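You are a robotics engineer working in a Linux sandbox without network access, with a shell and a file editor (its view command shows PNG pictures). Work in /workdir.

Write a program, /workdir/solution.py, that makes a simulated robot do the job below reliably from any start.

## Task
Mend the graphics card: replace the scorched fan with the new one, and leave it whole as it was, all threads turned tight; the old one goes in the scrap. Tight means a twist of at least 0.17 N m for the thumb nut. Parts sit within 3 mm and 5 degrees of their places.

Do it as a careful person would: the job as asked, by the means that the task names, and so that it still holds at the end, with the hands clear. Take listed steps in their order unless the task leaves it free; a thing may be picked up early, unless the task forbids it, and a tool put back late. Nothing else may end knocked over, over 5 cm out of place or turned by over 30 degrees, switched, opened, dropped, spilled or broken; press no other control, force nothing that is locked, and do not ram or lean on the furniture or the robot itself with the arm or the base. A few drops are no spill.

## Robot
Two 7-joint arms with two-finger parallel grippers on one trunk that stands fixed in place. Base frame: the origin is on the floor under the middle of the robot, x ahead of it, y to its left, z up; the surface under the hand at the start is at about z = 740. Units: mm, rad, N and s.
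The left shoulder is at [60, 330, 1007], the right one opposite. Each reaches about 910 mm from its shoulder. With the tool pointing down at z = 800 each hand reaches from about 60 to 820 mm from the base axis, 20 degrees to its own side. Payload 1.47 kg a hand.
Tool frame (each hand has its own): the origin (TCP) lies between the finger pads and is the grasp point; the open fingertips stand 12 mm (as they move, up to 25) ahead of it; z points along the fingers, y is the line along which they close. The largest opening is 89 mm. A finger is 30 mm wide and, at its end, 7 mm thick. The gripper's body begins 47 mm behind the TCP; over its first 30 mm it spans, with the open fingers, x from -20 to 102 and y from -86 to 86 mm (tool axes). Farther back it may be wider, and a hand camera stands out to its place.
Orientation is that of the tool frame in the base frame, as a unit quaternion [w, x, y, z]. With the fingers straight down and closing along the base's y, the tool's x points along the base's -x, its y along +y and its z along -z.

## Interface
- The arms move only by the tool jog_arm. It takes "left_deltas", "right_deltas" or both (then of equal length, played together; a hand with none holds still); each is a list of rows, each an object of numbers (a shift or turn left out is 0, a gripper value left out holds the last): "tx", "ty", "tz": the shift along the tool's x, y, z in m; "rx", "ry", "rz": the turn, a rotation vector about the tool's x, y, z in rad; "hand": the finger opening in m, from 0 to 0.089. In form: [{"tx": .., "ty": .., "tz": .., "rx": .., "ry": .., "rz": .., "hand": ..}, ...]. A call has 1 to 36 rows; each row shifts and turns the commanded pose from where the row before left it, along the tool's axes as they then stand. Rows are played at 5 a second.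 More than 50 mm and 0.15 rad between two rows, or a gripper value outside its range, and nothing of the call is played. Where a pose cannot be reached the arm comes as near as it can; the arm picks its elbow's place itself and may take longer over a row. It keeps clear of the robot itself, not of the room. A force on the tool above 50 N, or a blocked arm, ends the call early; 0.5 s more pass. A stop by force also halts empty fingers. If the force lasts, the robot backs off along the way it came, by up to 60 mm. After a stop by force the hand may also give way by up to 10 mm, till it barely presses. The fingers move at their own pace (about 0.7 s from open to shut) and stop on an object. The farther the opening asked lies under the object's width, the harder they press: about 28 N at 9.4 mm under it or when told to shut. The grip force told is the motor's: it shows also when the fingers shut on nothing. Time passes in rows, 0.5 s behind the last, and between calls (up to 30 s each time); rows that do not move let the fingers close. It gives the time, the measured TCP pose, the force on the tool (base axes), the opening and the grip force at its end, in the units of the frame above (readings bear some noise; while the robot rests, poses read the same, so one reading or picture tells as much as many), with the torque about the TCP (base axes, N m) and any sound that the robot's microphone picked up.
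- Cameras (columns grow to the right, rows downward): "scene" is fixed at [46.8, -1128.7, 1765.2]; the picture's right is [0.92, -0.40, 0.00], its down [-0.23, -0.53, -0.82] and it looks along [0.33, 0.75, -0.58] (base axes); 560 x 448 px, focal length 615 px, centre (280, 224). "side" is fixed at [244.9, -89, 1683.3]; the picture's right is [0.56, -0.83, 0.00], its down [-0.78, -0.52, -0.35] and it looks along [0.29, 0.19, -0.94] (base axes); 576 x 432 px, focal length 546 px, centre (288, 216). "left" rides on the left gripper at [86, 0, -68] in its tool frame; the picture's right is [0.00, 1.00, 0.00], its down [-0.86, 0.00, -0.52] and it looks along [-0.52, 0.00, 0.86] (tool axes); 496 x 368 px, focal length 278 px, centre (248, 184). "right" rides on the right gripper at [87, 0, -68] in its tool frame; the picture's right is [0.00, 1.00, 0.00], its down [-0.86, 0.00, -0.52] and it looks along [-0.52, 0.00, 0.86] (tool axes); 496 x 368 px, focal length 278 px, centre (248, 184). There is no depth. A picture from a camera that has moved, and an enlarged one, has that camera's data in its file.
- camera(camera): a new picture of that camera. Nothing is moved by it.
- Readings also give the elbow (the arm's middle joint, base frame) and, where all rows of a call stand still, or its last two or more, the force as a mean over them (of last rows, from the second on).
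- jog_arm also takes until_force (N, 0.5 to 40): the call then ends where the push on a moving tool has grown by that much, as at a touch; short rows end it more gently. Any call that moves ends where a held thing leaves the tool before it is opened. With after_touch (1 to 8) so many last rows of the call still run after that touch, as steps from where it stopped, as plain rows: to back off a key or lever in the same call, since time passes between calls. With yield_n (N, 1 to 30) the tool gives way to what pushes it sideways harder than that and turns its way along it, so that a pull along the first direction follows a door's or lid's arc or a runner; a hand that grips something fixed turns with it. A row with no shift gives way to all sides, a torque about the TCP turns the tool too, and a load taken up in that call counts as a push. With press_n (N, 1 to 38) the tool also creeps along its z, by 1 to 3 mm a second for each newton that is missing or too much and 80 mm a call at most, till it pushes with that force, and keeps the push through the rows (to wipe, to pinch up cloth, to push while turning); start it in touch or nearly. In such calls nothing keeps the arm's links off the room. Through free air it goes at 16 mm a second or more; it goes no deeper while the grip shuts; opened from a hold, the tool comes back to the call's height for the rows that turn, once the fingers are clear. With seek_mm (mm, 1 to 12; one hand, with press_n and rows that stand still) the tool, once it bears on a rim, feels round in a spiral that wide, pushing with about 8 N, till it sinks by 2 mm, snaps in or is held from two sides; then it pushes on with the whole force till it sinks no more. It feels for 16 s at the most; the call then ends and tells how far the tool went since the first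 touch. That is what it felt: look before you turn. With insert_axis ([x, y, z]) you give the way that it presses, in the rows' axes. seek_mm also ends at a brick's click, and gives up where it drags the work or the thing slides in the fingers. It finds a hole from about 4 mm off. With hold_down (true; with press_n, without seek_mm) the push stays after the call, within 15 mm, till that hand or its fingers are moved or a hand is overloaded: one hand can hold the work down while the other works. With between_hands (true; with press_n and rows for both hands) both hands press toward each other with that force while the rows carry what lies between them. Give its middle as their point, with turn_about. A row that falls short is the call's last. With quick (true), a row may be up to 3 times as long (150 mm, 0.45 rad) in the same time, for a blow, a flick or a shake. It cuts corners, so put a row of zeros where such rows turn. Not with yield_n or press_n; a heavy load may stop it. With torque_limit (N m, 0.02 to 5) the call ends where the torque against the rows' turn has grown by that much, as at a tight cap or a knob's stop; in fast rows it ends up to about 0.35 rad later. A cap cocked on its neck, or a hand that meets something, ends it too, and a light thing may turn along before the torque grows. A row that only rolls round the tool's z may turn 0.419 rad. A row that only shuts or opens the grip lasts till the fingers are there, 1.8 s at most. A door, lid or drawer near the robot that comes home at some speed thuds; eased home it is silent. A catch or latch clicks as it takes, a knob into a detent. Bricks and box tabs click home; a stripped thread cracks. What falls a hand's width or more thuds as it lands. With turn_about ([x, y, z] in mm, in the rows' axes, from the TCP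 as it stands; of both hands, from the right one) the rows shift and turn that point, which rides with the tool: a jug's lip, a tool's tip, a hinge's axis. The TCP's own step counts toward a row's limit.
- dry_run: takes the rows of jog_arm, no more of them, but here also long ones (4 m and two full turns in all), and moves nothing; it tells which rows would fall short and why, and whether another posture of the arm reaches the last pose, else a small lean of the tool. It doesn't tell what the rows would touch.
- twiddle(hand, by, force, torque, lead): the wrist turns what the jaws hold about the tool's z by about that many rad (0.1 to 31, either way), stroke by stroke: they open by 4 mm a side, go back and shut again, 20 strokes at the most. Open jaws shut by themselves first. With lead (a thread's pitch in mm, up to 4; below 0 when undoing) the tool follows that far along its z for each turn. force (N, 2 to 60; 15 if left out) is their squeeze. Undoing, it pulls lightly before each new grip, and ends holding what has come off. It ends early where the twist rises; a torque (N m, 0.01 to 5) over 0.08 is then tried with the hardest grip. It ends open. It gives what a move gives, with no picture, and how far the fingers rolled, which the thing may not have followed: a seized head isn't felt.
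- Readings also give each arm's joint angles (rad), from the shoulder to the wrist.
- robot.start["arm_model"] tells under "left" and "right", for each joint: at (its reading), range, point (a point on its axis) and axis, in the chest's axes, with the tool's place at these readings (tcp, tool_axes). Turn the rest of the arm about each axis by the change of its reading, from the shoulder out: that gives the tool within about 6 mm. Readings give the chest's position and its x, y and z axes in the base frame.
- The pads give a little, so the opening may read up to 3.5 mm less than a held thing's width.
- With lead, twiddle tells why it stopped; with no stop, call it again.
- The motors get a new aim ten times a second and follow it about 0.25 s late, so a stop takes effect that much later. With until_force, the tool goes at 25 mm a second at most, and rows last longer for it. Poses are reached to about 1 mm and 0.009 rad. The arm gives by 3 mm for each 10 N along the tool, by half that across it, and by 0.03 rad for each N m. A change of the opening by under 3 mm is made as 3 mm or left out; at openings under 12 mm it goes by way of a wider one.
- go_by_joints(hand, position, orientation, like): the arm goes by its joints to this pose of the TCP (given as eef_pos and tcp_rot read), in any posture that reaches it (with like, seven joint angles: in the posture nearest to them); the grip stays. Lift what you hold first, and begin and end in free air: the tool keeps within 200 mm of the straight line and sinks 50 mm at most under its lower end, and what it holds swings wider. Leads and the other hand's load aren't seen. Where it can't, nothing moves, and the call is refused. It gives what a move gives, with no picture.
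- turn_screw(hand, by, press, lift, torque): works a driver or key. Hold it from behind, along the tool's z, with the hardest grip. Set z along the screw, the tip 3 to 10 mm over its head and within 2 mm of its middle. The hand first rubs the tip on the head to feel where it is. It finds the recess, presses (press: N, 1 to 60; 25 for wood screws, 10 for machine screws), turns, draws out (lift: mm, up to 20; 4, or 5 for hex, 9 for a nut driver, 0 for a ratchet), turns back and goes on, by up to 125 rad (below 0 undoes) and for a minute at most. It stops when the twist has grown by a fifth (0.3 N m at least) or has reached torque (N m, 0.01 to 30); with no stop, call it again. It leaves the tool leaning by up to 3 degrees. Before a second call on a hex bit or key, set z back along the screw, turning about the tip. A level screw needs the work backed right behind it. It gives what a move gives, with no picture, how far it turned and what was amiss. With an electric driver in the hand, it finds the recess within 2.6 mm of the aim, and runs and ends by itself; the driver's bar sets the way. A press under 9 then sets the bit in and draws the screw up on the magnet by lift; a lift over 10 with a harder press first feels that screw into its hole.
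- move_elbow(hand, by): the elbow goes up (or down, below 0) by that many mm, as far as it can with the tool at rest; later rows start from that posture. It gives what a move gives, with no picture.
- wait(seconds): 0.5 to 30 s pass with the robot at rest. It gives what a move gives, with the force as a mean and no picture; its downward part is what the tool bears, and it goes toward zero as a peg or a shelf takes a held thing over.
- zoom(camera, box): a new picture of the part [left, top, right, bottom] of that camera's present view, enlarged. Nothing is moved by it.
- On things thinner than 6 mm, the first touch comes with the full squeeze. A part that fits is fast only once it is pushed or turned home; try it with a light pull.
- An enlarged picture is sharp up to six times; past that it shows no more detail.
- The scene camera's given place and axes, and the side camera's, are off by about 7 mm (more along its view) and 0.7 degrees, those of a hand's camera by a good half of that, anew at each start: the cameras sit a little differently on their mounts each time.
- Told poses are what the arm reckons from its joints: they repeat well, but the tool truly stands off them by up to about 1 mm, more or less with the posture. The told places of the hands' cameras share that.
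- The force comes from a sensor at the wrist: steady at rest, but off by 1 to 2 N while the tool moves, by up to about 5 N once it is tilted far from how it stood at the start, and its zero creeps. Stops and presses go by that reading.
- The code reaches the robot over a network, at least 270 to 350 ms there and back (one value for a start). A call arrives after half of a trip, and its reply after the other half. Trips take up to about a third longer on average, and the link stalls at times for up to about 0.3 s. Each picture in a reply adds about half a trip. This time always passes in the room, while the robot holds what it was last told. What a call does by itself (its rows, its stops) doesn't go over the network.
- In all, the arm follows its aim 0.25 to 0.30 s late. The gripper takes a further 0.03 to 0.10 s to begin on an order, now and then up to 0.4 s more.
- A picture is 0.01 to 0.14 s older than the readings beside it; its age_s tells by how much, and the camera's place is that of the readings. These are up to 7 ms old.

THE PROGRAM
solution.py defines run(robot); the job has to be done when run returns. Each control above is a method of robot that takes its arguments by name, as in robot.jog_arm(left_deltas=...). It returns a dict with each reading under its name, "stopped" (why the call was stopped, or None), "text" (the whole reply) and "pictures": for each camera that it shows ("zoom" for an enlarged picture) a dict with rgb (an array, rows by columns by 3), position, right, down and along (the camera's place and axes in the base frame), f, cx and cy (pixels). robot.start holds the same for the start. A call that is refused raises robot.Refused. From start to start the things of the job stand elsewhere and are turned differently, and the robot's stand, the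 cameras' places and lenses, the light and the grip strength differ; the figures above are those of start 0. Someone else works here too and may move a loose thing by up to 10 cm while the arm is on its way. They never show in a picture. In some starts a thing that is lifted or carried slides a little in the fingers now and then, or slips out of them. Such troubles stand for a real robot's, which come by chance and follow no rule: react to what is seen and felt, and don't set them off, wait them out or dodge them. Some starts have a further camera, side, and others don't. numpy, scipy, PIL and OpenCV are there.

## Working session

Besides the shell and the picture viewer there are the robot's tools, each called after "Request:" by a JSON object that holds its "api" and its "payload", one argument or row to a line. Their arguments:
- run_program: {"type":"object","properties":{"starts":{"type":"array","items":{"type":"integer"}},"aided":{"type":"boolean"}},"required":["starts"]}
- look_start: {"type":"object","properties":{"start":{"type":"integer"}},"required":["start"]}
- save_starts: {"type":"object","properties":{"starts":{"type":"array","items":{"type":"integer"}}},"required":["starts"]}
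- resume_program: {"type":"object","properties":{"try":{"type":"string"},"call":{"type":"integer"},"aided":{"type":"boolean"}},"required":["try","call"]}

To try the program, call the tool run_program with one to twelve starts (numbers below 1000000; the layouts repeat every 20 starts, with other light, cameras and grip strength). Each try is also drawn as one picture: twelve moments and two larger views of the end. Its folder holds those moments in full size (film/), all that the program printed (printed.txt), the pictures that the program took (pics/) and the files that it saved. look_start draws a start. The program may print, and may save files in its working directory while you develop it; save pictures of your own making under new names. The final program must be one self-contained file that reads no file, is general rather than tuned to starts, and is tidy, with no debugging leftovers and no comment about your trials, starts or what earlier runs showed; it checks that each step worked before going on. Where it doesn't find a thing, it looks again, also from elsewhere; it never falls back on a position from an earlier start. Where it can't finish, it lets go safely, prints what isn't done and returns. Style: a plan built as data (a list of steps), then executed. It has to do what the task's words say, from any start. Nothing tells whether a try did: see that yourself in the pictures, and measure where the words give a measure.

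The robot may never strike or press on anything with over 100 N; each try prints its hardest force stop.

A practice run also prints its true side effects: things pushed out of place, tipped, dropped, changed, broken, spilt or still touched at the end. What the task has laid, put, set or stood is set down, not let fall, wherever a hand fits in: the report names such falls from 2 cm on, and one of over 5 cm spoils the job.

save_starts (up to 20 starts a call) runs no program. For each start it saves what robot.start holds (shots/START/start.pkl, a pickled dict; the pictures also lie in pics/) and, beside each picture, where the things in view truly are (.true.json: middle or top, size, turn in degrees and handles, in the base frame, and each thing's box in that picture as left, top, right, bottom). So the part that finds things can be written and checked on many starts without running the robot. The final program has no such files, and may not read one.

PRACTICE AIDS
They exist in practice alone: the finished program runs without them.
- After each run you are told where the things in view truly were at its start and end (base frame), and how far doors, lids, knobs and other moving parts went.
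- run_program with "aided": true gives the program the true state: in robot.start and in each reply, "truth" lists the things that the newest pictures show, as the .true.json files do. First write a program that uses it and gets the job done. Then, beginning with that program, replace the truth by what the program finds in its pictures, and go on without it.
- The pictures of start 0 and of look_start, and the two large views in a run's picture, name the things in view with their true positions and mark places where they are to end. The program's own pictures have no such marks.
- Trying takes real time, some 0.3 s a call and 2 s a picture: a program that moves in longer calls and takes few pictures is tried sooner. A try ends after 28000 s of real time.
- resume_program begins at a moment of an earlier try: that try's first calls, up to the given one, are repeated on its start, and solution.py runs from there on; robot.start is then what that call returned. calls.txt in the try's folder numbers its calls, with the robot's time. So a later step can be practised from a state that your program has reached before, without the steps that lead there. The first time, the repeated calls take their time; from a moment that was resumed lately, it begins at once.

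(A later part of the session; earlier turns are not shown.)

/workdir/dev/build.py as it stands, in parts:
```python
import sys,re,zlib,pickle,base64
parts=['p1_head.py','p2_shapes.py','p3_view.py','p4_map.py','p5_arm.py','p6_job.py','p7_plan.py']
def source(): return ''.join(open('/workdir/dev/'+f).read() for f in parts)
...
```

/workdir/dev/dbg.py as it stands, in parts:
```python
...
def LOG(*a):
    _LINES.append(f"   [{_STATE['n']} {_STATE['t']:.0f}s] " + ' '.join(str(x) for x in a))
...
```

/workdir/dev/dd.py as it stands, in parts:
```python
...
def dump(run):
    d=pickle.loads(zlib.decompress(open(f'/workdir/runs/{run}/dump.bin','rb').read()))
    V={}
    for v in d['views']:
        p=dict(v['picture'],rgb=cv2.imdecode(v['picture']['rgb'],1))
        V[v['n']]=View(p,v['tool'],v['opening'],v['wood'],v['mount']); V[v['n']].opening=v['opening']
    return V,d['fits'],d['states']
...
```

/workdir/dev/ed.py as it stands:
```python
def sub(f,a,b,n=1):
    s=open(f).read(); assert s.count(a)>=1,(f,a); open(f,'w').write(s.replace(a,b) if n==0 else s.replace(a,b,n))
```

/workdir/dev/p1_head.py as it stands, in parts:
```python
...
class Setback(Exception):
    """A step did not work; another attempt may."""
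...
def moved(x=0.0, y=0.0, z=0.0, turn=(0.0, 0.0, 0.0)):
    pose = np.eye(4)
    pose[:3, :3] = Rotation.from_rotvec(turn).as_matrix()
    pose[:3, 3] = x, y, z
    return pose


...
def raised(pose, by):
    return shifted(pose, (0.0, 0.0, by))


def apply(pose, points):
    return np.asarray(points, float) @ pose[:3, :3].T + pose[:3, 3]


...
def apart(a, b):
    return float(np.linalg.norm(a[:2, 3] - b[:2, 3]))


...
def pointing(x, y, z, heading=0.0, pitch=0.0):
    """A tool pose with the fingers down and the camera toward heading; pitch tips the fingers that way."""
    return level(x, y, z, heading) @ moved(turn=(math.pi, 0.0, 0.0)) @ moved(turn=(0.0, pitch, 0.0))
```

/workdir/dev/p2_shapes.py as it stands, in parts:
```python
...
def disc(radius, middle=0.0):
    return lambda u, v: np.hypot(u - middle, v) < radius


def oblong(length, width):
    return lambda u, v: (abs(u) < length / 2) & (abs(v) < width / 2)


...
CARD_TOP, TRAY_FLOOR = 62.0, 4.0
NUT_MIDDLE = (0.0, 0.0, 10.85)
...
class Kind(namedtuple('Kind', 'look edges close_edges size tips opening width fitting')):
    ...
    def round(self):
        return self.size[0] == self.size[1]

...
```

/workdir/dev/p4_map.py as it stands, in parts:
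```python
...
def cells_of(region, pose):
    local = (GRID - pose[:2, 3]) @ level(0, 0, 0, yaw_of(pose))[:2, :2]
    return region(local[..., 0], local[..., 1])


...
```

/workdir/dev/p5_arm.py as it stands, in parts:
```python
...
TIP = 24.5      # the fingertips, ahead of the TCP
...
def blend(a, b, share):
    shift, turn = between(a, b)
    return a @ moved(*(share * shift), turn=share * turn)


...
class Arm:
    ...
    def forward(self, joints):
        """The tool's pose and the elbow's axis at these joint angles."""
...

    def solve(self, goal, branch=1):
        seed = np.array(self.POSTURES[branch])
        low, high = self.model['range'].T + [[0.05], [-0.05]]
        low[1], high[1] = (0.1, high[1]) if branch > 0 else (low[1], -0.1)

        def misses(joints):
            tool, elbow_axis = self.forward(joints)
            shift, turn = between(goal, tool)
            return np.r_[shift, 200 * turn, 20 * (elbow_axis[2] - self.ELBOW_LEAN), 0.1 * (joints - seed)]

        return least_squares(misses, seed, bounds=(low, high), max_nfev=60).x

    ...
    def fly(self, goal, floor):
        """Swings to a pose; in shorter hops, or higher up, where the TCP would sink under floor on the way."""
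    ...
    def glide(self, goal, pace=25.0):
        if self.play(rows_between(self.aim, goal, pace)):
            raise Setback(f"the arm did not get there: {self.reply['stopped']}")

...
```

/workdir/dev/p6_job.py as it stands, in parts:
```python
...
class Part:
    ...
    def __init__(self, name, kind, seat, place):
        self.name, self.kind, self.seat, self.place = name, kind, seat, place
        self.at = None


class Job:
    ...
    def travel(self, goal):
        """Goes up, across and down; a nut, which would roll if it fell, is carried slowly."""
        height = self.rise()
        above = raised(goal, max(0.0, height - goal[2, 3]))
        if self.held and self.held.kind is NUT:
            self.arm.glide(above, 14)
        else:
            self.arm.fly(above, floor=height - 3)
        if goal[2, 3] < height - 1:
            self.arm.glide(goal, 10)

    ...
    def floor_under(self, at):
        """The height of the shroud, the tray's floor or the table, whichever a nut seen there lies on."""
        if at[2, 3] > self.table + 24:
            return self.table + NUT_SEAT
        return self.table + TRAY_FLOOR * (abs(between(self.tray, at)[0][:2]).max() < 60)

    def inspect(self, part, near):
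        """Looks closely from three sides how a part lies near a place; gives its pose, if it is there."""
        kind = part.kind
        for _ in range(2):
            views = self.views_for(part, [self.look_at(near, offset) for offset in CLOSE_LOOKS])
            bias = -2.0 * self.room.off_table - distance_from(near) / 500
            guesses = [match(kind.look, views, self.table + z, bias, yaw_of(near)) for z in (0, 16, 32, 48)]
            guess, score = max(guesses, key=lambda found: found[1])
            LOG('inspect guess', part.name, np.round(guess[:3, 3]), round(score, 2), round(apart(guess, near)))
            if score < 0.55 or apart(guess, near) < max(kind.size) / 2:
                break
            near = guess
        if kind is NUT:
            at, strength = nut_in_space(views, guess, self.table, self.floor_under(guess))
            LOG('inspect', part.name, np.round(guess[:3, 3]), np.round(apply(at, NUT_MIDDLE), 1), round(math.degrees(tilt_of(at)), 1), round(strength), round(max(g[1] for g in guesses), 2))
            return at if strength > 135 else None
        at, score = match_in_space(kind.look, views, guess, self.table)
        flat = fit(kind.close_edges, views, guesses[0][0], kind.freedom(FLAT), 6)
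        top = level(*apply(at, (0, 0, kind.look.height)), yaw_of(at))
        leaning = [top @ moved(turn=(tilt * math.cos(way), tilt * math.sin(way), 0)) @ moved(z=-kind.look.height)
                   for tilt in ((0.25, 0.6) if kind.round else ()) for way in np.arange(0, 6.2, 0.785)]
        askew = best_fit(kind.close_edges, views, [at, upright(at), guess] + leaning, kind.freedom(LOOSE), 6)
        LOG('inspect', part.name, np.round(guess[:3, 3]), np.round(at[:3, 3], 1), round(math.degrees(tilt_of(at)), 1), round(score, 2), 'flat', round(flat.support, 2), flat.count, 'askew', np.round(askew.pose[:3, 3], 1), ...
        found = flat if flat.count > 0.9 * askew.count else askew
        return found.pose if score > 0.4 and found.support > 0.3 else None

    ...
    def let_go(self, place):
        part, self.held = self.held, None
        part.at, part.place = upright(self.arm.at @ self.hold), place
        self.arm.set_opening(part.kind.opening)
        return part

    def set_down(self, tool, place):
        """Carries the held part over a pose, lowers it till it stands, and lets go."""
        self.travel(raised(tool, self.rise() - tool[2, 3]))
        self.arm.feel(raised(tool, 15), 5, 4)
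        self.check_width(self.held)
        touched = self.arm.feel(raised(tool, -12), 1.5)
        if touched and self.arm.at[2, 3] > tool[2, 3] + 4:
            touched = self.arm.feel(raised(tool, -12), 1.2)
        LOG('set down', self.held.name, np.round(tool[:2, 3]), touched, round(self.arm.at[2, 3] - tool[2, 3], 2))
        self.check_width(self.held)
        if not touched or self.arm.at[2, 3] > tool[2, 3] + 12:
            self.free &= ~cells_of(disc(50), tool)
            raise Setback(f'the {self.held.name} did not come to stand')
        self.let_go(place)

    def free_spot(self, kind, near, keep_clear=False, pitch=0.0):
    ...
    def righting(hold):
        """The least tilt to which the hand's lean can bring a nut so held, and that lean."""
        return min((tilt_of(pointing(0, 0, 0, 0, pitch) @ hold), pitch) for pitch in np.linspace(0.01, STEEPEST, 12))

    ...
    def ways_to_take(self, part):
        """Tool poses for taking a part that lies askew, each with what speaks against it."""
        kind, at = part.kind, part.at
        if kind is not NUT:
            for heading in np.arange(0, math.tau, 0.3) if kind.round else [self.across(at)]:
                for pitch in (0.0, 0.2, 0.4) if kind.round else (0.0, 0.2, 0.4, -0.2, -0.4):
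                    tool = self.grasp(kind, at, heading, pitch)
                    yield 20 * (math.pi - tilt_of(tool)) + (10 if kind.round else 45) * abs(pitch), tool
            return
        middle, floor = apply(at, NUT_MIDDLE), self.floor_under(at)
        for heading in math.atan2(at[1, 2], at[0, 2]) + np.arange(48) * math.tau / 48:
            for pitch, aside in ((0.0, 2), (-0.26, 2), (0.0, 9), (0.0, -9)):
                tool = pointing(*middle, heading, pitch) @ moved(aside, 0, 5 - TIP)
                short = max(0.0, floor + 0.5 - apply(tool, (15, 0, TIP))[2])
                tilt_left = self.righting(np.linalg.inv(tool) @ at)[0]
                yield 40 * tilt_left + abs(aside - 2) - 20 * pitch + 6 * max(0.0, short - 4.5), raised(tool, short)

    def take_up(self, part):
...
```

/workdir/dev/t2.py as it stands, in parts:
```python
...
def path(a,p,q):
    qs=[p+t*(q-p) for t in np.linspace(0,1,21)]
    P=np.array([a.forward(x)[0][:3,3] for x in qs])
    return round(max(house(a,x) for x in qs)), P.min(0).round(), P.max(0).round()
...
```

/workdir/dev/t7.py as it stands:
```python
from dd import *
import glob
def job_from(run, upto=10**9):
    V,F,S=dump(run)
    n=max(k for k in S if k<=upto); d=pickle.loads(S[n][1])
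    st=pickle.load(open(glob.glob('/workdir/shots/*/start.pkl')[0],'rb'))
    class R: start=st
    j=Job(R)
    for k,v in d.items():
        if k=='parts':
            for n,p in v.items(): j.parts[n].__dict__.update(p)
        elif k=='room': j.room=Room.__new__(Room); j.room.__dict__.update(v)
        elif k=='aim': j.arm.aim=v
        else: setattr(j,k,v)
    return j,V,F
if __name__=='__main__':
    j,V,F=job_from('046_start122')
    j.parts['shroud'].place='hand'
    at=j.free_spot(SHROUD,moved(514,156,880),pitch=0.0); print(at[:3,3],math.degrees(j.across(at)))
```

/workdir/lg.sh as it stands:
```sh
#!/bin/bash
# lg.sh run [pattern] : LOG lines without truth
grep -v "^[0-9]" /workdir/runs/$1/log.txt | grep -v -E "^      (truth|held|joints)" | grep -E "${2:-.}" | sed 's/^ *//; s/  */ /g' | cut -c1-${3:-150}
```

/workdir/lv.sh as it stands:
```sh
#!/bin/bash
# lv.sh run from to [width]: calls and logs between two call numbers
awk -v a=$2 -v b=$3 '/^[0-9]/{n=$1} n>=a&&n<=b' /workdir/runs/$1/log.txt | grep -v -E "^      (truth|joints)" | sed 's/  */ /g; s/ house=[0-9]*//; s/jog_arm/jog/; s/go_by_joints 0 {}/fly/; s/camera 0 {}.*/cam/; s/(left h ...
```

```bash
cd /workdir/dev && cat > /tmp/e5.py <<'EOF'
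from ed import sub
sub('p6_job.py','''            for pitch, aside in ((0.0, 2), (-0.26, 2), (0.0, 9), (0.0, -9)):
                tool = pointing(*middle, heading, pitch) @ moved(aside, 0, 5 - TIP)
                short = max(0.0, floor + 0.5 - apply(tool, (15, 0, TIP))[2])
                tilt_left = self.righting(np.linalg.inv(tool) @ at)[0]
                yield 40 * tilt_left + abs(aside - 2) - 20 * pitch + 6 * max(0.0, short - 4.5), raised(tool, short)
''','''            for pitch, aside in ((0.0, 2), (0.0, 9), (0.0, -9), (0.0 if sunk else -0.26, 2)):
                tool = pointing(*middle, heading, pitch) @ moved(aside, 0, 5 - TIP)
                tool = raised(tool, max(0.0, floor + 0.7 - apply(tool, (15, 0, TIP))[2]))
                yield 55 * self.righting(np.linalg.inv(tool) @ at)[0] + abs(aside - 2) - 20 * pitch, tool
''')
sub('p6_job.py','''        middle, floor = apply(at, NUT_MIDDLE), self.floor_under(at)
''','''        middle, floor = apply(at, NUT_MIDDLE), self.floor_under(at)
        sunk = middle[2] < floor + 4.3      # into a fan's opening
''')
sub('p6_job.py','''            return at if strength > 135 else None
''','''            return at if strength > 110 and not self.within_card(apply(at, NUT_MIDDLE)) else None
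''')
sub('p6_job.py','''    def inspect(self, part, near):
''','''    def within_card(self, point):
        u, v, z = apply(np.linalg.inv(self.card), point)
        return (oblong(200, 98)(u, v) and z < 38) or (oblong(24, 52)(u, v) and z < CARD_TOP)

    def inspect(self, part, near):
''')
sub('p6_job.py','''        if not touched or self.arm.at[2, 3] > tool[2, 3] + 12:
            self.free &= ~cells_of(disc(50), tool)
            raise Setback(f'the {self.held.name} did not come to stand')
        self.let_go(place)
''','''        if touched and self.arm.at[2, 3] < tool[2, 3] + 12:
            self.let_go(place)
            return
        part = self.held
        self.free &= ~cells_of(disc(50), tool)
        part.misses += 1
        if touched and part.misses % 2 == 0:    # as high in two places: it has slid in the fingers
            self.let_go('lost')
        raise Setback(f'the {part.name} did not come to stand')
''')
sub('p6_job.py','''        self.at = None

''','''        self.at, self.misses = None, 0

''')
EOF
python3 - <<'EOF'
import sys; sys.path.insert(0,'/workdir/dev')
exec(open('/tmp/e5.py').read())
EOF
cd /workdir; grep -h "joints off" runs/051_*/log.txt | awk '{o=$3; d=$5-$8; n++; if(o>0.2)a++; if(o>0.5)b++; if(d>3)c++; if(d>8)e++} END{print n,a,b,c,e}'; grep -h "joints off" runs/051_*/log.txt | awk '$5-$8>5' | cut -c1-220 | head; grep -c SAG runs/051_*/log.txt; grep -h SAG runs/051_*/log.txt | head -20;  grep -E "leant|blocked|REFUSED" runs/051_*/log.txt | head -5; for d in runs/051_*; do awk '/house=/{match($0,/house=[0-9]*/); h=substr($0,RSTART+6,RLENGTH-6)+0; if(h>m)m=h} END{printf "%d ", m}' $d/log.txt; done
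```

```text
1353 4 2 1 
runs/051_start134/log.txt:1
runs/051_start136/log.txt:0
runs/051_start138/log.txt:1
runs/051_start139/log.txt:0
runs/051_start140/log.txt:0
runs/051_start141/log.txt:0
   [388 962s] SAG 4.5 [512.  73. 850.]
   [166 506s] SAG 4.8 [464.  99. 864.]
488 496 412 438 382 362 
```

```bash
cd /workdir; for s in 134 136; do grep -B3 -A2 -E "house=(4[6-9]|5)" runs/051_start$s/log.txt | grep -E "^[0-9]" | cut -c1-120 | head -12; echo; done; for d in runs/040_* runs/048_*; do grep -E "house=(4[5-9]|5)" $d/log.txt | cut -c1-120 | sed "s|^|$(basename $d) |" | head -5; done; cd dev; python3 - <<'EOF'
from t7 import *
for r in ['051_start134','051_start136','040_start95','040_start100']:
    try:
        V,F,S=dump(r); d=pickle.loads(S[max(S)][1]); print(r,d['room']['wall'])
    except Exception as e: print(r,e)
EOF
```

```text
1 1.8 jog_arm 0 {} p=[403.0, 227.5, 1069.0] h=-179.9 w=88.7 f=[-0.6, -0.3, 0.4] house=488  
2 3.7 jog_arm 2 {} p=[403.0, 227.3, 1069.0] h=-179.9 w=0.0 f=[-0.3, -0.2, 0.1] house=488  
3 8.8 go_by_joints 0 {} p=[479.9, -60.4, 1060.1] h=-0.3 w=0.0 f=[-0.4, -0.4, 0.1] house=282  

68 223.8 jog_arm 1 {} p=[393.0, 200.0, 835.1] h=21.2 w=22.0 f=[0.2, 0.2, -0.4] house=371  
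69 227.1 jog_arm 12 {} p=[544.6, 149.0, 834.9] h=-14.6 w=22.0 f=[0.1, 0.2, -0.6] house=493  
70 230.2 jog_arm 11 {'until_force': 4} p=[544.2, 148.4, 783.2] h=-14.6 w=22.0 f=[0.4, 0.0, -0.6] house=495  
71 233.7 jog_arm 19 {'until_force': 2.5} p=[544.6, 149.1, 768.2] h=-14.6 w=22.0 f=[0.4, 0.0, 0.1] house=494 stopped in r
72 235.2 jog_arm 2 {} p=[544.5, 149.1, 768.2] h=-14.6 w=32.5 f=[0.1, -0.2, -0.1] house=494  
73 237.9 jog_arm 7 {} p=[544.4, 149.1, 835.8] h=-15.1 w=32.5 f=[0.2, 0.2, -0.4] house=496  
74 239.2 jog_arm 2 {} p=[544.4, 148.8, 835.7] h=-15.1 w=29.6 f=[0.2, 0.1, -0.4] house=496  
75 241.8 go_by_joints 0 {} p=[438.8, 197.6, 848.6] h=-2.7 w=29.6 f=[0.6, 0.2, -0.2] house=303  

040_start103 1 2.2 jog_arm 0 {} p=[383.6, 258.1, 1071.4] h=-180.0 w=88.8 f=[-0.1, -0.2, -0.1] house=492  
040_start103 2 4.0 jog_arm 2 {} p=[383.6, 258.2, 1071.4] h=-180.0 w=0.0 f=[-0.3, -0.2, -0.1] house=492  
040_start96 69 227.3 jog_arm 12 {} p=[544.6, 148.8, 834.8] h=-14.9 w=22.0 f=[0.2, 0.3, 0.2] house=496  
040_start96 70 230.4 jog_arm 11 {'until_force': 4} p=[544.1, 148.7, 783.3] h=-14.8 w=22.0 f=[0.2, -0.4, 0.1] house=496  
040_start96 71 233.9 jog_arm 19 {'until_force': 2.5} p=[544.4, 149.2, 768.1] h=-14.8 w=22.0 f=[0.2, 0.3, 0.4] house=497 stopped in r
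040_start96 72 235.4 jog_arm 2 {} p=[544.3, 149.2, 768.0] h=-14.8 w=32.5 f=[0.3, 0.1, 0.1] house=497  
040_start96 73 238.2 jog_arm 7 {} p=[543.7, 149.1, 835.9] h=-14.8 w=32.5 f=[0.1, -0.2, 0.0] house=497  
048_start128 1 2.8 jog_arm 0 {} p=[383.9, 257.4, 1059.8] h=-179.9 w=88.9 f=[0.1, -0.1, 0.0] house=468  
048_start128 2 4.8 jog_arm 2 {} p=[383.9, 257.4, 1059.8] h=-179.9 w=0.0 f=[0.1, -0.2, 0.0] house=468  
048_start130 124 419.7 go_by_joints 0 {} p=[707.6, 416.9, 836.7] h=-170.4 w=38.0 f=[0.3, 0.7, -0.2] house=502  
048_start130 125 421.3 jog_arm 3 {} p=[707.8, 416.7, 812.4] h=-170.3 w=38.0 f=[0.4, 1.3, 0.6] house=516  
048_start130 126 425.2 jog_arm 15 {'until_force': 3} p=[718.9, 418.6, 768.8] h=-170.3 w=38.0 f=[0.8, 0.7, 0.7] house=525  
048_start130 127 426.9 jog_arm 2 {} p=[719.0, 418.5, 769.1] h=-170.3 w=22.0 f=[0.8, 0.5, 0.8] house=525  
048_start130 128 430.1 jog_arm 12 {'until_force': 6} p=[719.2, 419.1, 799.4] h=-170.3 w=22.0 f=[0.3, 0.8, 0.1] house=524  
048_start132 270 696.2 jog_arm 5 {} p=[482.3, 206.1, 861.8] h=172.4 w=32.7 f=[0.1, -0.4, -0.6] house=497 stopped in row 2 (left hand)
048_start132 271 697.2 jog_arm 1 {} p=[482.3, 206.1, 861.7] h=172.4 w=32.7 f=[0.1, -0.4, -0.6] house=496  
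048_start132 272 698.7 jog_arm 7 {} p=[477.5, 210.6, 861.3] h=166.1 w=32.7 f=[-0.2, -0.4, -0.1] house=497 stopped in row 3 (left hand
048_start132 273 700.0 jog_arm 2 {} p=[477.6, 210.7, 861.3] h=166.1 w=32.7 f=[-0.2, -0.3, -0.1] house=497  
048_start132 274 700.0 camera 0 {} p=[477.6, 210.7, 861.3] h=166.1 w=32.7 f=[-0.2, -0.3, -0.1] house=497  
048_start133 1 1.9 jog_arm 0 {} p=[399.6, 233.9, 1055.6] h=180.0 w=89.0 f=[0.2, -0.1, 0.2] house=490  
048_start133 2 3.8 jog_arm 2 {} p=[399.5, 233.8, 1055.6] h=180.0 w=0.0 f=[0.1, 0.0, 0.2] house=490  
051_start134 492.0
051_start136 590.0
040_start95 590.0
040_start100 490.0
```

```bash
cd /workdir/dev && cat > /tmp/e6.py <<'EOF'
from ed import sub
sub('p6_job.py','''            self.arm.glide(above, 14)
        else:
''','''            start, legs = self.arm.aim, 1 + int(apart(self.arm.aim, above) / 90)
            for leg in range(legs):
                self.arm.glide(blend(start, above, (leg + 1) / legs), 14)
                if self.arm.leftmost() > self.room.wall - 80:       # straight moves let the elbow drift
                    LOG('REPOSTURE', round(self.arm.leftmost()), self.room.wall)
                    self.arm.fly(self.arm.aim, floor=height - 3)
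        else:
''')
sub('p5_arm.py','''    def solve(self''','''    def leftmost(self):
        """How far to the left the elbow's housing stands."""
        return self.reply['left_elbow'][1] + 130 * self.forward(self.joints)[1][1]

    def solve(self''')
EOF
python3 - <<'EOF'
import sys; sys.path.insert(0,'/workdir/dev')
exec(open('/tmp/e6.py').read())
EOF
python3 build.py gym2 5 'far nut' 5
```

```text
built 1737 lines
```

Request:
{"api": "run_program", "payload": {
  "starts": [136,138,139,140,141,143],
  "aided": true
}}

```text
start 136: the program ran to its end; ended at 3377 s after 1490 calls; force stops 1, the hardest at 50 N; side effects: none; picture: runs/052_start136/film.png
truly, at the start (base frame, mm): graphics card middle [433.0, 198.0, 769.0], turned -92.0 degrees; fan shroud middle [435.0, 197.0, 784.0], turned -92.0 degrees; fan middle [593.0, 220.0, 750.0], turned -111.0 degrees; fan middle [433.0, 150.0, 778.0], turned -92.0 degrees; thumb nut middle [393.0, 199.0, 794.0], turned -92.0 degrees; thumb nut middle [477.0, 196.0, 794.0], turned -92.0 degrees; scorched fan middle [437.0, 244.0, 778.0], turned -92.0 degrees; scrap top [622.0, 59.0, 744.0], turned 142.0 degrees; key switch middle [520.0, -115.0, 748.0], turned -90.0 degrees; key switch middle [570.0, -115.0, 748.0], turned -90.0 degrees; key switch middle [520.0, -165.0, 748.0], turned -90.0 degrees; key switch middle [570.0, -165.0, 748.0], turned -90.0 degrees; keypad circuit board middle [430.0, -215.0, 763.0], turned -90.0 degrees; key switch middle [620.0, -115.0, 748.0], turned -90.0 degrees; scrap tray middle [622.0, 59.0, 750.0], turned -38.0 degrees; key switch middle [620.0, -165.0, 748.0], turned -90.0 degrees
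truly, at the end (base frame, mm): graphics card middle [432.0, 200.0, 769.0], turned -94.0 degrees; fan shroud middle [434.0, 200.0, 784.0], turned -94.0 degrees; fan middle [593.0, 220.0, 750.0], turned -111.0 degrees; fan middle [431.0, 152.0, 778.0], turned -95.0 degrees; thumb nut middle [546.0, 150.0, 748.0], turned 5.0 degrees; thumb nut middle [673.0, 164.0, 748.0], turned -95.0 degrees; scorched fan middle [436.0, 246.0, 778.0], turned -94.0 degrees; scrap top [622.0, 59.0, 744.0], turned 142.0 degrees; switch plate middle [430.0, -385.0, 756.0], turned -90.0 degrees; plate rest middle [430.0, -385.0, 747.0], turned -90.0 degrees; keypad circuit board middle [430.0, -215.0, 763.0], turned -90.0 degrees; key switch middle [520.0, -115.0, 748.0], turned -90.0 degrees; key switch middle [570.0, -115.0, 748.0], turned -90.0 degrees; scrap tray middle [622.0, 59.0, 750.0], turned -38.0 degrees; key switch middle [520.0, -165.0, 748.0], turned -90.0 degrees; key switch middle [620.0, -115.0, 748.0], turned -90.0 degrees
While trying to drop: dropped.
While trying to drop: dropped.
While trying to drop: the far nut does not come to lie flat.
While trying to drop: the far nut does not come to lie flat.
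While trying to drop: the far nut does not come to lie flat.
While trying to drop: the far nut does not come to lie flat.
While trying to drop: dropped.
While trying to drop: dropped.
While trying to drop: the far nut does not come to lie flat.
While trying to drop: the far nut does not come to lie flat.
While trying to drop: the far nut does not come to lie flat.
While trying to drop: the arm did not get there: stopped in row 2 (left hand): the force on the tool passed its limit at 50 N (the readings are from after the stop); the commanded pose is now the measured one.
While trying to drop: the arm did not get there: None.
While trying to drop: dropped.
Done: the new fan is in, both nuts are tight and the scorched fan is in the scrap.

start 138: the program ran to its end; ended at 763 s after 357 calls; force stops 0; side effects: none; picture: runs/052_start138/film.png
truly, at the start (base frame, mm): graphics card middle [574.0, 117.0, 769.0], turned -103.0 degrees; fan shroud middle [576.0, 116.0, 784.0], turned -103.0 degrees; fan middle [687.0, 374.0, 750.0], turned 114.0 degrees; fan middle [566.0, 70.0, 778.0], turned -103.0 degrees; thumb nut middle [535.0, 125.0, 794.0], turned -103.0 degrees; thumb nut middle [617.0, 106.0, 794.0], turned -103.0 degrees; scorched fan middle [587.0, 162.0, 778.0], turned -103.0 degrees; scrap top [689.0, -123.0, 744.0], turned 90.0 degrees; key switch middle [570.0, -215.0, 748.0], turned -90.0 degrees; key switch middle [620.0, -215.0, 748.0], turned -90.0 degrees; key switch middle [570.0, -265.0, 748.0], turned -90.0 degrees; scrap tray middle [689.0, -123.0, 750.0], turned -90.0 degrees; keypad circuit board middle [480.0, -315.0, 763.0], turned -90.0 degrees; key switch middle [670.0, -215.0, 748.0], turned -90.0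 degrees; key switch middle [620.0, -265.0, 748.0], turned -90.0 degrees; key switch middle [670.0, -265.0, 748.0], turned -90.0 degrees
truly, at the end (base frame, mm): graphics card middle [568.0, 119.0, 769.0], turned -102.0 degrees; fan shroud middle [570.0, 117.0, 784.0], turned -102.0 degrees; fan middle [687.0, 374.0, 750.0], turned 114.0 degrees; fan middle [560.0, 72.0, 778.0], turned -103.0 degrees; thumb nut middle [471.0, 150.0, 748.0], turned 3.0 degrees; thumb nut middle [611.0, 109.0, 799.0], turned 51.0 degrees; scorched fan middle [580.0, 164.0, 778.0], turned -104.0 degrees; scrap top [689.0, -123.0, 744.0], turned 90.0 degrees; keypad circuit board middle [480.0, -315.0, 763.0], turned -90.0 degrees; switch plate middle [480.0, -485.0, 756.0], turned -90.0 degrees; plate rest middle [480.0, -485.0, 747.0], turned -90.0 degrees; key switch middle [570.0, -265.0, 748.0], turned -90.0 degrees; key switch middle [570.0, -215.0, 748.0], turned -90.0 degrees; key switch middle [620.0, -265.0, 748.0], turned -90.0 degrees; macro pad case middle [622.0, -400.0, 750.0], turned -90.0 degrees; key switch middle [620.0, -215.0, 748.0], turned -90.0 degrees
While trying to drop: dropped.
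While trying to drop: the far nut does not come off.
While trying to drop: dropped.
While trying to drop: the far nut does not come off.
While trying to drop: the far nut does not come off.
While trying to drop: the far nut does not come off.
While trying to drop: the far nut does not come off.
While trying to drop: the far nut does not come off.
While trying to drop: the far nut does not come off.
While trying to drop: the far nut does not come off.
While trying to drop: the far nut does not come off.
Not done: drop; drop; drop.

start 139: the program ran to its end; ended at 1143 s after 521 calls; force stops 0; side effects: none; picture: runs/052_start139/film.png
truly, at the start (base frame, mm): graphics card middle [591.0, 185.0, 769.0], turned -131.0 degrees; fan shroud middle [592.0, 183.0, 784.0], turned -131.0 degrees; fan middle [713.0, 385.0, 750.0], turned -84.0 degrees; fan middle [561.0, 148.0, 778.0], turned -131.0 degrees; thumb nut middle [561.0, 211.0, 794.0], turned -131.0 degrees; thumb nut middle [624.0, 155.0, 794.0], turned -131.0 degrees; scorched fan middle [623.0, 218.0, 778.0], turned -131.0 degrees; scrap top [660.0, -46.0, 744.0], turned 70.0 degrees; scrap tray middle [660.0, -46.0, 750.0], turned -110.0 degrees; key switch middle [620.0, -215.0, 748.0], turned -90.0 degrees; key switch middle [670.0, -215.0, 748.0], turned -90.0 degrees; key switch middle [620.0, -265.0, 748.0], turned -90.0 degrees; keypad circuit board middle [530.0, -315.0, 763.0], turned -90.0 degrees; key switch middle [670.0, -265.0, 748.0], turned -90.0 degrees; key switch middle [720.0, -215.0, 748.0], turned -90.0 degrees; key switch middle [720.0, -265.0, 748.0], turned -90.0 degrees
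truly, at the end (base frame, mm): graphics card middle [591.0, 186.0, 769.0], turned -130.0 degrees; fan shroud middle [592.0, 184.0, 784.0], turned -130.0 degrees; fan middle [713.0, 385.0, 750.0], turned -84.0 degrees; fan middle [561.0, 149.0, 778.0], turned -137.0 degrees; thumb nut middle [527.0, 277.0, 748.0], turned 157.0 degrees; thumb nut middle [654.0, 81.0, 748.0], turned 165.0 degrees; scorched fan middle [623.0, 221.0, 778.0], turned -131.0 degrees; scrap top [660.0, -46.0, 744.0], turned 70.0 degrees; keypad circuit board middle [530.0, -315.0, 763.0], turned -90.0 degrees; scrap tray middle [660.0, -46.0, 750.0], turned -110.0 degrees; switch plate middle [530.0, -485.0, 756.0], turned -90.0 degrees; plate rest middle [530.0, -485.0, 747.0], turned -90.0 degrees; key switch middle [620.0, -265.0, 748.0], turned -90.0 degrees; key switch middle [620.0, -215.0, 748.0], turned -90.0 degrees; key switch middle [670.0, -215.0, 748.0], turned -90.0 degrees; key switch middle [670.0, -265.0, 748.0], turned -90.0 degrees
While trying to drop: dropped.
While trying to drop: dropped.
While trying to drop: dropped.
While trying to drop: dropped.
While trying to drop: the far nut is not in the fingers.
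While trying to drop: dropped.
Done: the new fan is in, both nuts are tight and the scorched fan is in the scrap.

start 140: the program ran to its end; ended at 1063 s after 495 calls; force stops 0; side effects: none; picture: runs/052_start140/film.png
truly, at the start (base frame, mm): graphics card middle [506.0, 136.0, 769.0], turned -100.0 degrees; fan shroud middle [508.0, 135.0, 784.0], turned -100.0 degrees; fan middle [545.0, 372.0, 750.0], turned 153.0 degrees; fan middle [499.0, 89.0, 778.0], turned -100.0 degrees; thumb nut middle [466.0, 143.0, 794.0], turned -100.0 degrees; thumb nut middle [549.0, 128.0, 794.0], turned -100.0 degrees; scorched fan middle [516.0, 182.0, 778.0], turned -100.0 degrees; scrap top [550.0, -98.0, 744.0], turned 108.0 degrees; scrap tray middle [550.0, -98.0, 750.0], turned -72.0 degrees; key switch middle [470.0, -215.0, 748.0], turned -90.0 degrees; key switch middle [520.0, -215.0, 748.0], turned -90.0 degrees; key switch middle [570.0, -215.0, 748.0], turned -90.0 degrees; key switch middle [470.0, -265.0, 748.0], turned -90.0 degrees; key switch middle [520.0, -265.0, 748.0], turned -90.0 degrees; key switch middle [570.0, -265.0, 748.0], turned -90.0 degrees; gold knob middle [625.0, -240.0, 748.0], turned -90.0 degrees
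truly, at the end (base frame, mm): graphics card middle [502.0, 137.0, 769.0], turned -99.0 degrees; fan shroud middle [503.0, 135.0, 784.0], turned -98.0 degrees; fan middle [545.0, 372.0, 750.0], turned 153.0 degrees; fan middle [496.0, 89.0, 778.0], turned -99.0 degrees; thumb nut middle [390.0, 117.0, 748.0], turned -5.0 degrees; thumb nut middle [648.0, 4.0, 748.0], turned -66.0 degrees; scorched fan middle [511.0, 182.0, 778.0], turned -99.0 degrees; scrap top [550.0, -98.0, 744.0], turned 108.0 degrees; keypad circuit board middle [380.0, -315.0, 763.0], turned -90.0 degrees; key switch middle [470.0, -265.0, 748.0], turned -90.0 degrees; switch plate middle [380.0, -485.0, 756.0], turned -90.0 degrees; scrap tray middle [550.0, -98.0, 750.0], turned -72.0 degrees; key switch middle [470.0, -215.0, 748.0], turned -90.0 degrees; key switch middle [520.0, -265.0, 748.0], turned -90.0 degrees; macro pad case middle [522.0, -400.0, 750.0], turned -90.0 degrees; plate rest middle [380.0, -485.0, 747.0], turned -90.0 degrees
While trying to drop: dropped.
While trying to drop: the far nut does not come off.
While trying to drop: dropped.
While trying to drop: the far nut does not come off.
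While trying to drop: the far nut does not come off.
While trying to drop: dropped.
While trying to drop: dropped.
While trying to drop: dropped.
Done: the new fan is in, both nuts are tight and the scorched fan is in the scrap.

start 141: the program ran to its end; ended at 1661 s after 750 calls; force stops 0; side effects: none; picture: runs/052_start141/film.png
truly, at the start (base frame, mm): graphics card middle [554.0, 207.0, 769.0], turned -91.0 degrees; fan shroud middle [556.0, 206.0, 784.0], turned -91.0 degrees; fan middle [566.0, 420.0, 750.0], turned -20.0 degrees; fan middle [554.0, 159.0, 778.0], turned -91.0 degrees; thumb nut middle [514.0, 207.0, 794.0], turned -91.0 degrees; thumb nut middle [598.0, 205.0, 794.0], turned -91.0 degrees; scorched fan middle [557.0, 253.0, 778.0], turned -91.0 degrees; scrap top [544.0, -13.0, 744.0], turned 77.0 degrees; scrap tray middle [544.0, -13.0, 750.0], turned -103.0 degrees; key switch middle [570.0, -115.0, 748.0], turned -90.0 degrees; key switch middle [570.0, -165.0, 748.0], turned -90.0 degrees; keypad circuit board middle [480.0, -215.0, 763.0], turned -90.0 degrees; board rest middle [480.0, -215.0, 747.0], turned -90.0 degrees; key switch middle [620.0, -115.0, 748.0], turned -90.0 degrees; key switch middle [620.0, -165.0, 748.0], turned -90.0 degrees; key switch middle [670.0, -115.0, 748.0], turned -90.0 degrees
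truly, at the end (base frame, mm): graphics card middle [550.0, 208.0, 769.0], turned -90.0 degrees; fan shroud middle [553.0, 208.0, 784.0], turned -89.0 degrees; fan middle [566.0, 420.0, 750.0], turned -20.0 degrees; fan middle [552.0, 161.0, 778.0], turned -87.0 degrees; thumb nut middle [446.0, 204.0, 748.0], turned 10.0 degrees; thumb nut middle [672.0, 100.0, 748.0], turned -57.0 degrees; scorched fan middle [553.0, 255.0, 778.0], turned -91.0 degrees; scrap top [544.0, -13.0, 744.0], turned 77.0 degrees; switch plate middle [480.0, -385.0, 756.0], turned -90.0 degrees; scrap tray middle [544.0, -13.0, 750.0], turned -103.0 degrees; plate rest middle [480.0, -385.0, 747.0], turned -90.0 degrees; keypad circuit board middle [480.0, -215.0, 763.0], turned -90.0 degrees; key switch middle [570.0, -115.0, 748.0], turned -90.0 degrees; board rest middle [480.0, -215.0, 747.0], turned -90.0 degrees; key switch middle [620.0, -115.0, 748.0], turned -90.0 degrees; key switch middle [570.0, -165.0, 748.0], turned -90.0 degrees
While trying to drop: dropped.
While trying to drop: the arm did not get there: stopped in row 5 (left hand): the held thing left the tool; the commanded pose is now the measured one.
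While trying to drop: dropped.
While trying to drop: dropped.
While trying to drop: the far nut does not come to lie flat.
While trying to drop: the arm was stopped: stopped (left hand): the held thing left the tool; the commanded pose is now the measured one.
While trying to drop: the arm was stopped: stopped (left hand): the held thing left the tool; the commanded pose is now the measured one.
While trying to drop: dropped.
While trying to drop: dropped.
Done: the new fan is in, both nuts are tight and the scorched fan is in the scrap.

start 143: the program ran to its end; ended at 1026 s after 461 calls; force stops 0; side effects: none; picture: runs/052_start143/film.png
truly, at the start (base frame, mm): graphics card middle [695.0, 129.0, 769.0], turned -100.0 degrees; fan shroud middle [696.0, 128.0, 784.0], turned -100.0 degrees; fan middle [600.0, 337.0, 750.0], turned -174.0 degrees; fan middle [688.0, 82.0, 778.0], turned -100.0 degrees; thumb nut middle [655.0, 135.0, 794.0], turned -100.0 degrees; thumb nut middle [738.0, 121.0, 794.0], turned -100.0 degrees; scorched fan middle [704.0, 175.0, 778.0], turned -100.0 degrees; scrap top [593.0, -97.0, 744.0], turned 60.0 degrees; scrap tray middle [593.0, -97.0, 750.0], turned -120.0 degrees; key switch middle [620.0, -215.0, 748.0], turned -90.0 degrees
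truly, at the end (base frame, mm): graphics card middle [685.0, 131.0, 769.0], turned -99.0 degrees; fan shroud middle [687.0, 131.0, 784.0], turned -99.0 degrees; fan middle [600.0, 337.0, 750.0], turned -174.0 degrees; fan middle [678.0, 84.0, 778.0], turned -101.0 degrees; thumb nut middle [679.0, 292.0, 748.0], turned 25.0 degrees; thumb nut middle [584.0, 140.0, 748.0], turned 75.0 degrees; scorched fan middle [695.0, 176.0, 778.0], turned -100.0 degrees; scrap top [593.0, -97.0, 744.0], turned 60.0 degrees; keypad circuit board middle [530.0, -315.0, 763.0], turned -90.0 degrees; scrap tray middle [593.0, -97.0, 750.0], turned -120.0 degrees; switch plate middle [530.0, -485.0, 756.0], turned -90.0 degrees; plate rest middle [530.0, -485.0, 747.0], turned -90.0 degrees; key switch middle [620.0, -265.0, 748.0], turned -90.0 degrees; key switch middle [620.0, -215.0, 748.0], turned -90.0 degrees; key switch middle [670.0, -215.0, 748.0], turned -90.0 degrees; key switch middle [670.0, -265.0, 748.0], turned -90.0 degrees
While trying to drop: dropped.
While trying to drop: dropped.
While trying to drop: dropped.
While trying to drop: dropped.
While trying to drop: the far nut is not in the fingers.
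While trying to drop: dropped.
While trying to drop: the far nut is not in the fingers.
Done: the new fan is in, both nuts are tight and the scorched fan is in the scrap.
```

```bash
cd /workdir; f() { ./lg.sh 052_start$1 "DROP|RECOV|SETBACK|inspect far|take up|turn over|set down|hold|SAG|REFUSED|REPOS" 150 | grep -v "SETBACK dropped" | sed -n '/DROP/,$p' | sed 's/ [0-9]*s\]/]/; s/far nut //; s/\. / /g; s/\.\]/]/g; s/\.0\b//g'; }; echo == 136; f 136 | sed -n '8,26p'; echo == 141; f 141 | grep -B16 "lie flat" | head -12;  echo == 138; f 138 | tail -12; echo == 140; f 140 | grep -B4 "come off"; n=$(grep "limit at 50" runs/052_start136/log.txt | head -1 | cut -d' ' -f1); ./lv.sh 052_start136 $((n-8)) $((n+3)) 150 | grep -v held
```

```text
== 136
[166] RECOVERED table [596 306 739] [597, 306, 748] 0 [-122 152 9]
[172] hold [ 2.0e-02 -2.0e-01 2.8e+01] 23.6
[177] DROP from [-40 65 71] to [537, 239, 748] 180 [-49 99 9]
[192] inspect [536 240 739] [536.4 239.3 744.4] 180 281 0.98
[192] take up [527 241 764] [-8 0] 0 0
[197] hold [8.46 0.27 9.43] 22
[198] turn over [125 55] [608 308] 1.1
[204] set down [598 289] True 0.66
[213] inspect [610 316 739] [611.5 316 744.4] 180 339 0.99
[213] take up [612 318 764] [60 0] 0 0
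[218] hold [-2.06 0.22 9.39] 22.4
[219] turn over [125 55] [616 316] 1.3
[226] set down [611 301] True 0.66
[235] inspect [618 324 739] [618.8 324.4 744.4] 180 325 0.99
[235] take up [621 324 764] [-4 0] 0 0
[240] hold [-2.3 -0.12 9.3 ] 23.6
[241] turn over [125 55] [624 324] 1.3
[248] set down [620 309] True 0.66
[257] inspect [624 336 739] [625.3 336.1 744.4] 180 331 1
== 141
[387] set down [679 87] True 0.66
[396] inspect [692 108 740] [693.5 108.1 745 ] 180 305 0.98
[396] take up [694 106 765] [-63 0] 0 0
[401] hold [-2.03 -0.11 9.51] 23.5
[402] turn over [125 55] [696 100] 1
[409] set down [687 87] True 0.16
[418] inspect [700 108 740] [700.5 108 745 ] 180 299 0.99
[418] take up [700 110 765] [94 0] 0 0
[423] hold [-2.18 0.24 9.41] 22.5
[424] turn over [125 55] [704 100] 1
[431] set down [695 87] True 0.66
[440] inspect [708 108 740] [708.7 107.1 745 ] 180 299 0.98
== 138
[250] hold [-7.44 -0.07 29.92] 22.3
[253] SETBACK the does not come off
[270] hold [-7.69 0.04 29.97] 22.1
[273] SETBACK the does not come off
[290] hold [-7.27 0.09 30.67] 22.1
[293] SETBACK the does not come off
[310] hold [-6.69 -0.08 30.17] 22.1
[313] SETBACK the does not come off
[330] hold [-6.89 0.3 30.44] 22.1
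[333] SETBACK the does not come off
[350] hold [-7.31 -0.11 29.84] 22.1
[353] SETBACK the does not come off
== 140
[119] DROP from [ 1 42 63] to [547, 131, 799] 0 [-0 41 59]
[129] inspect [548 130 788] [547 130.9 801.4] 6 352 0.91
[137] RECOVERED card [546 132 791] [547, 131, 799] 0 [ 1 41 59]
[144] hold [-7.06 0.14 29.89] 23.5
[147] SETBACK the does not come off
--
[184] DROP from [-0 42 63] to [546, 131, 799] 0 [-0 41 59]
[194] inspect [548 130 788] [546.4 130.8 802.2] 7.3 348 0.92
[202] RECOVERED card [545 131 791] [546, 131, 799] 0 [ 1 42 59]
[209] hold [-7.08 0.18 30.5 ] 23.5
[212] SETBACK the does not come off
[229] hold [-7.17 0.63 29.97] 23.5
[232] SETBACK the does not come off
1326 3056.5 fly p=[499.3, 483.2, 889.5] h=-0.2 w=0.0 f=[0.5, 0.2, -0.5] 
1327 3056.5 cam
1328 3059.5 fly p=[582.9, 475.6, 889.1] h=0.0 w=0.0 f=[0.2, 0.6, -0.5] 
1329 3059.5 cam
1330 3062.4 fly p=[516.8, 467.1, 889.1] h=-0.0 w=0.0 f=[0.1, 0.2, -0.7] 
1331 3062.4 cam
 [1331 3062s] inspect guess far nut [620. 528. 739.] 0.89 7
 [1331 3062s] nut 200 [621.4 531.4 739.3] [186. 0.]
 [1331 3062s] nut 228 [620.5 530.1 739.3] [53. 47.]
 [1331 3062s] nut 253 [620.2 528.2 739.3] [96. 90.]
 [1331 3062s] nut 218 [622.2 531.8 739.3] [-196. 180.]
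 [1331 3062s] nut 246 [620.8 530.6 739.5] [191. 154.]
 [1331 3062s] inspect far nut [620. 528. 739.] [620.2 528.2 751.3] 90.0 253 0.89
 [1331 3062s] take up [621. 519. 771.] [96. 0.] 54 0.0
1332 3068.3 jog 2 {} p=[516.8, 467.2, 889.0] h=-0.0 w=38.0 f=[0.2, 0.3, -0.7] 
1333 3072.0 fly p=[632.9, 499.0, 841.2] h=92.6 w=38.0 f=[7.3, -24.2, 6.6] 
1334 3073.6 jog 2 {} p=[633.4, 503.5, 826.4] h=94.0 w=38.0 f=[0.8, -0.8, 0.2] stopped in row 2 force on the tool passed its limit at 50 N (the reading
 [1334 3074s] SETBACK the arm did not get there: stopped in row 2 force on the tool passed its limit at 50 N (the readings are from after the stop); t
1335 3074.7 jog 1 {} p=[633.0, 500.9, 825.5] h=93.9 w=38.0 f=[0.2, -2.3, 0.0] 
1336 3076.2 jog 2 {} p=[633.0, 501.3, 825.1] h=93.9 w=44.1 f=[0.5, -2.4, -0.4] 
1337 3077.3 jog 1 {} p=[633.0, 501.2, 833.7] h=93.9 w=44.1 f=[-0.5, -2.2, -1.6] 
```

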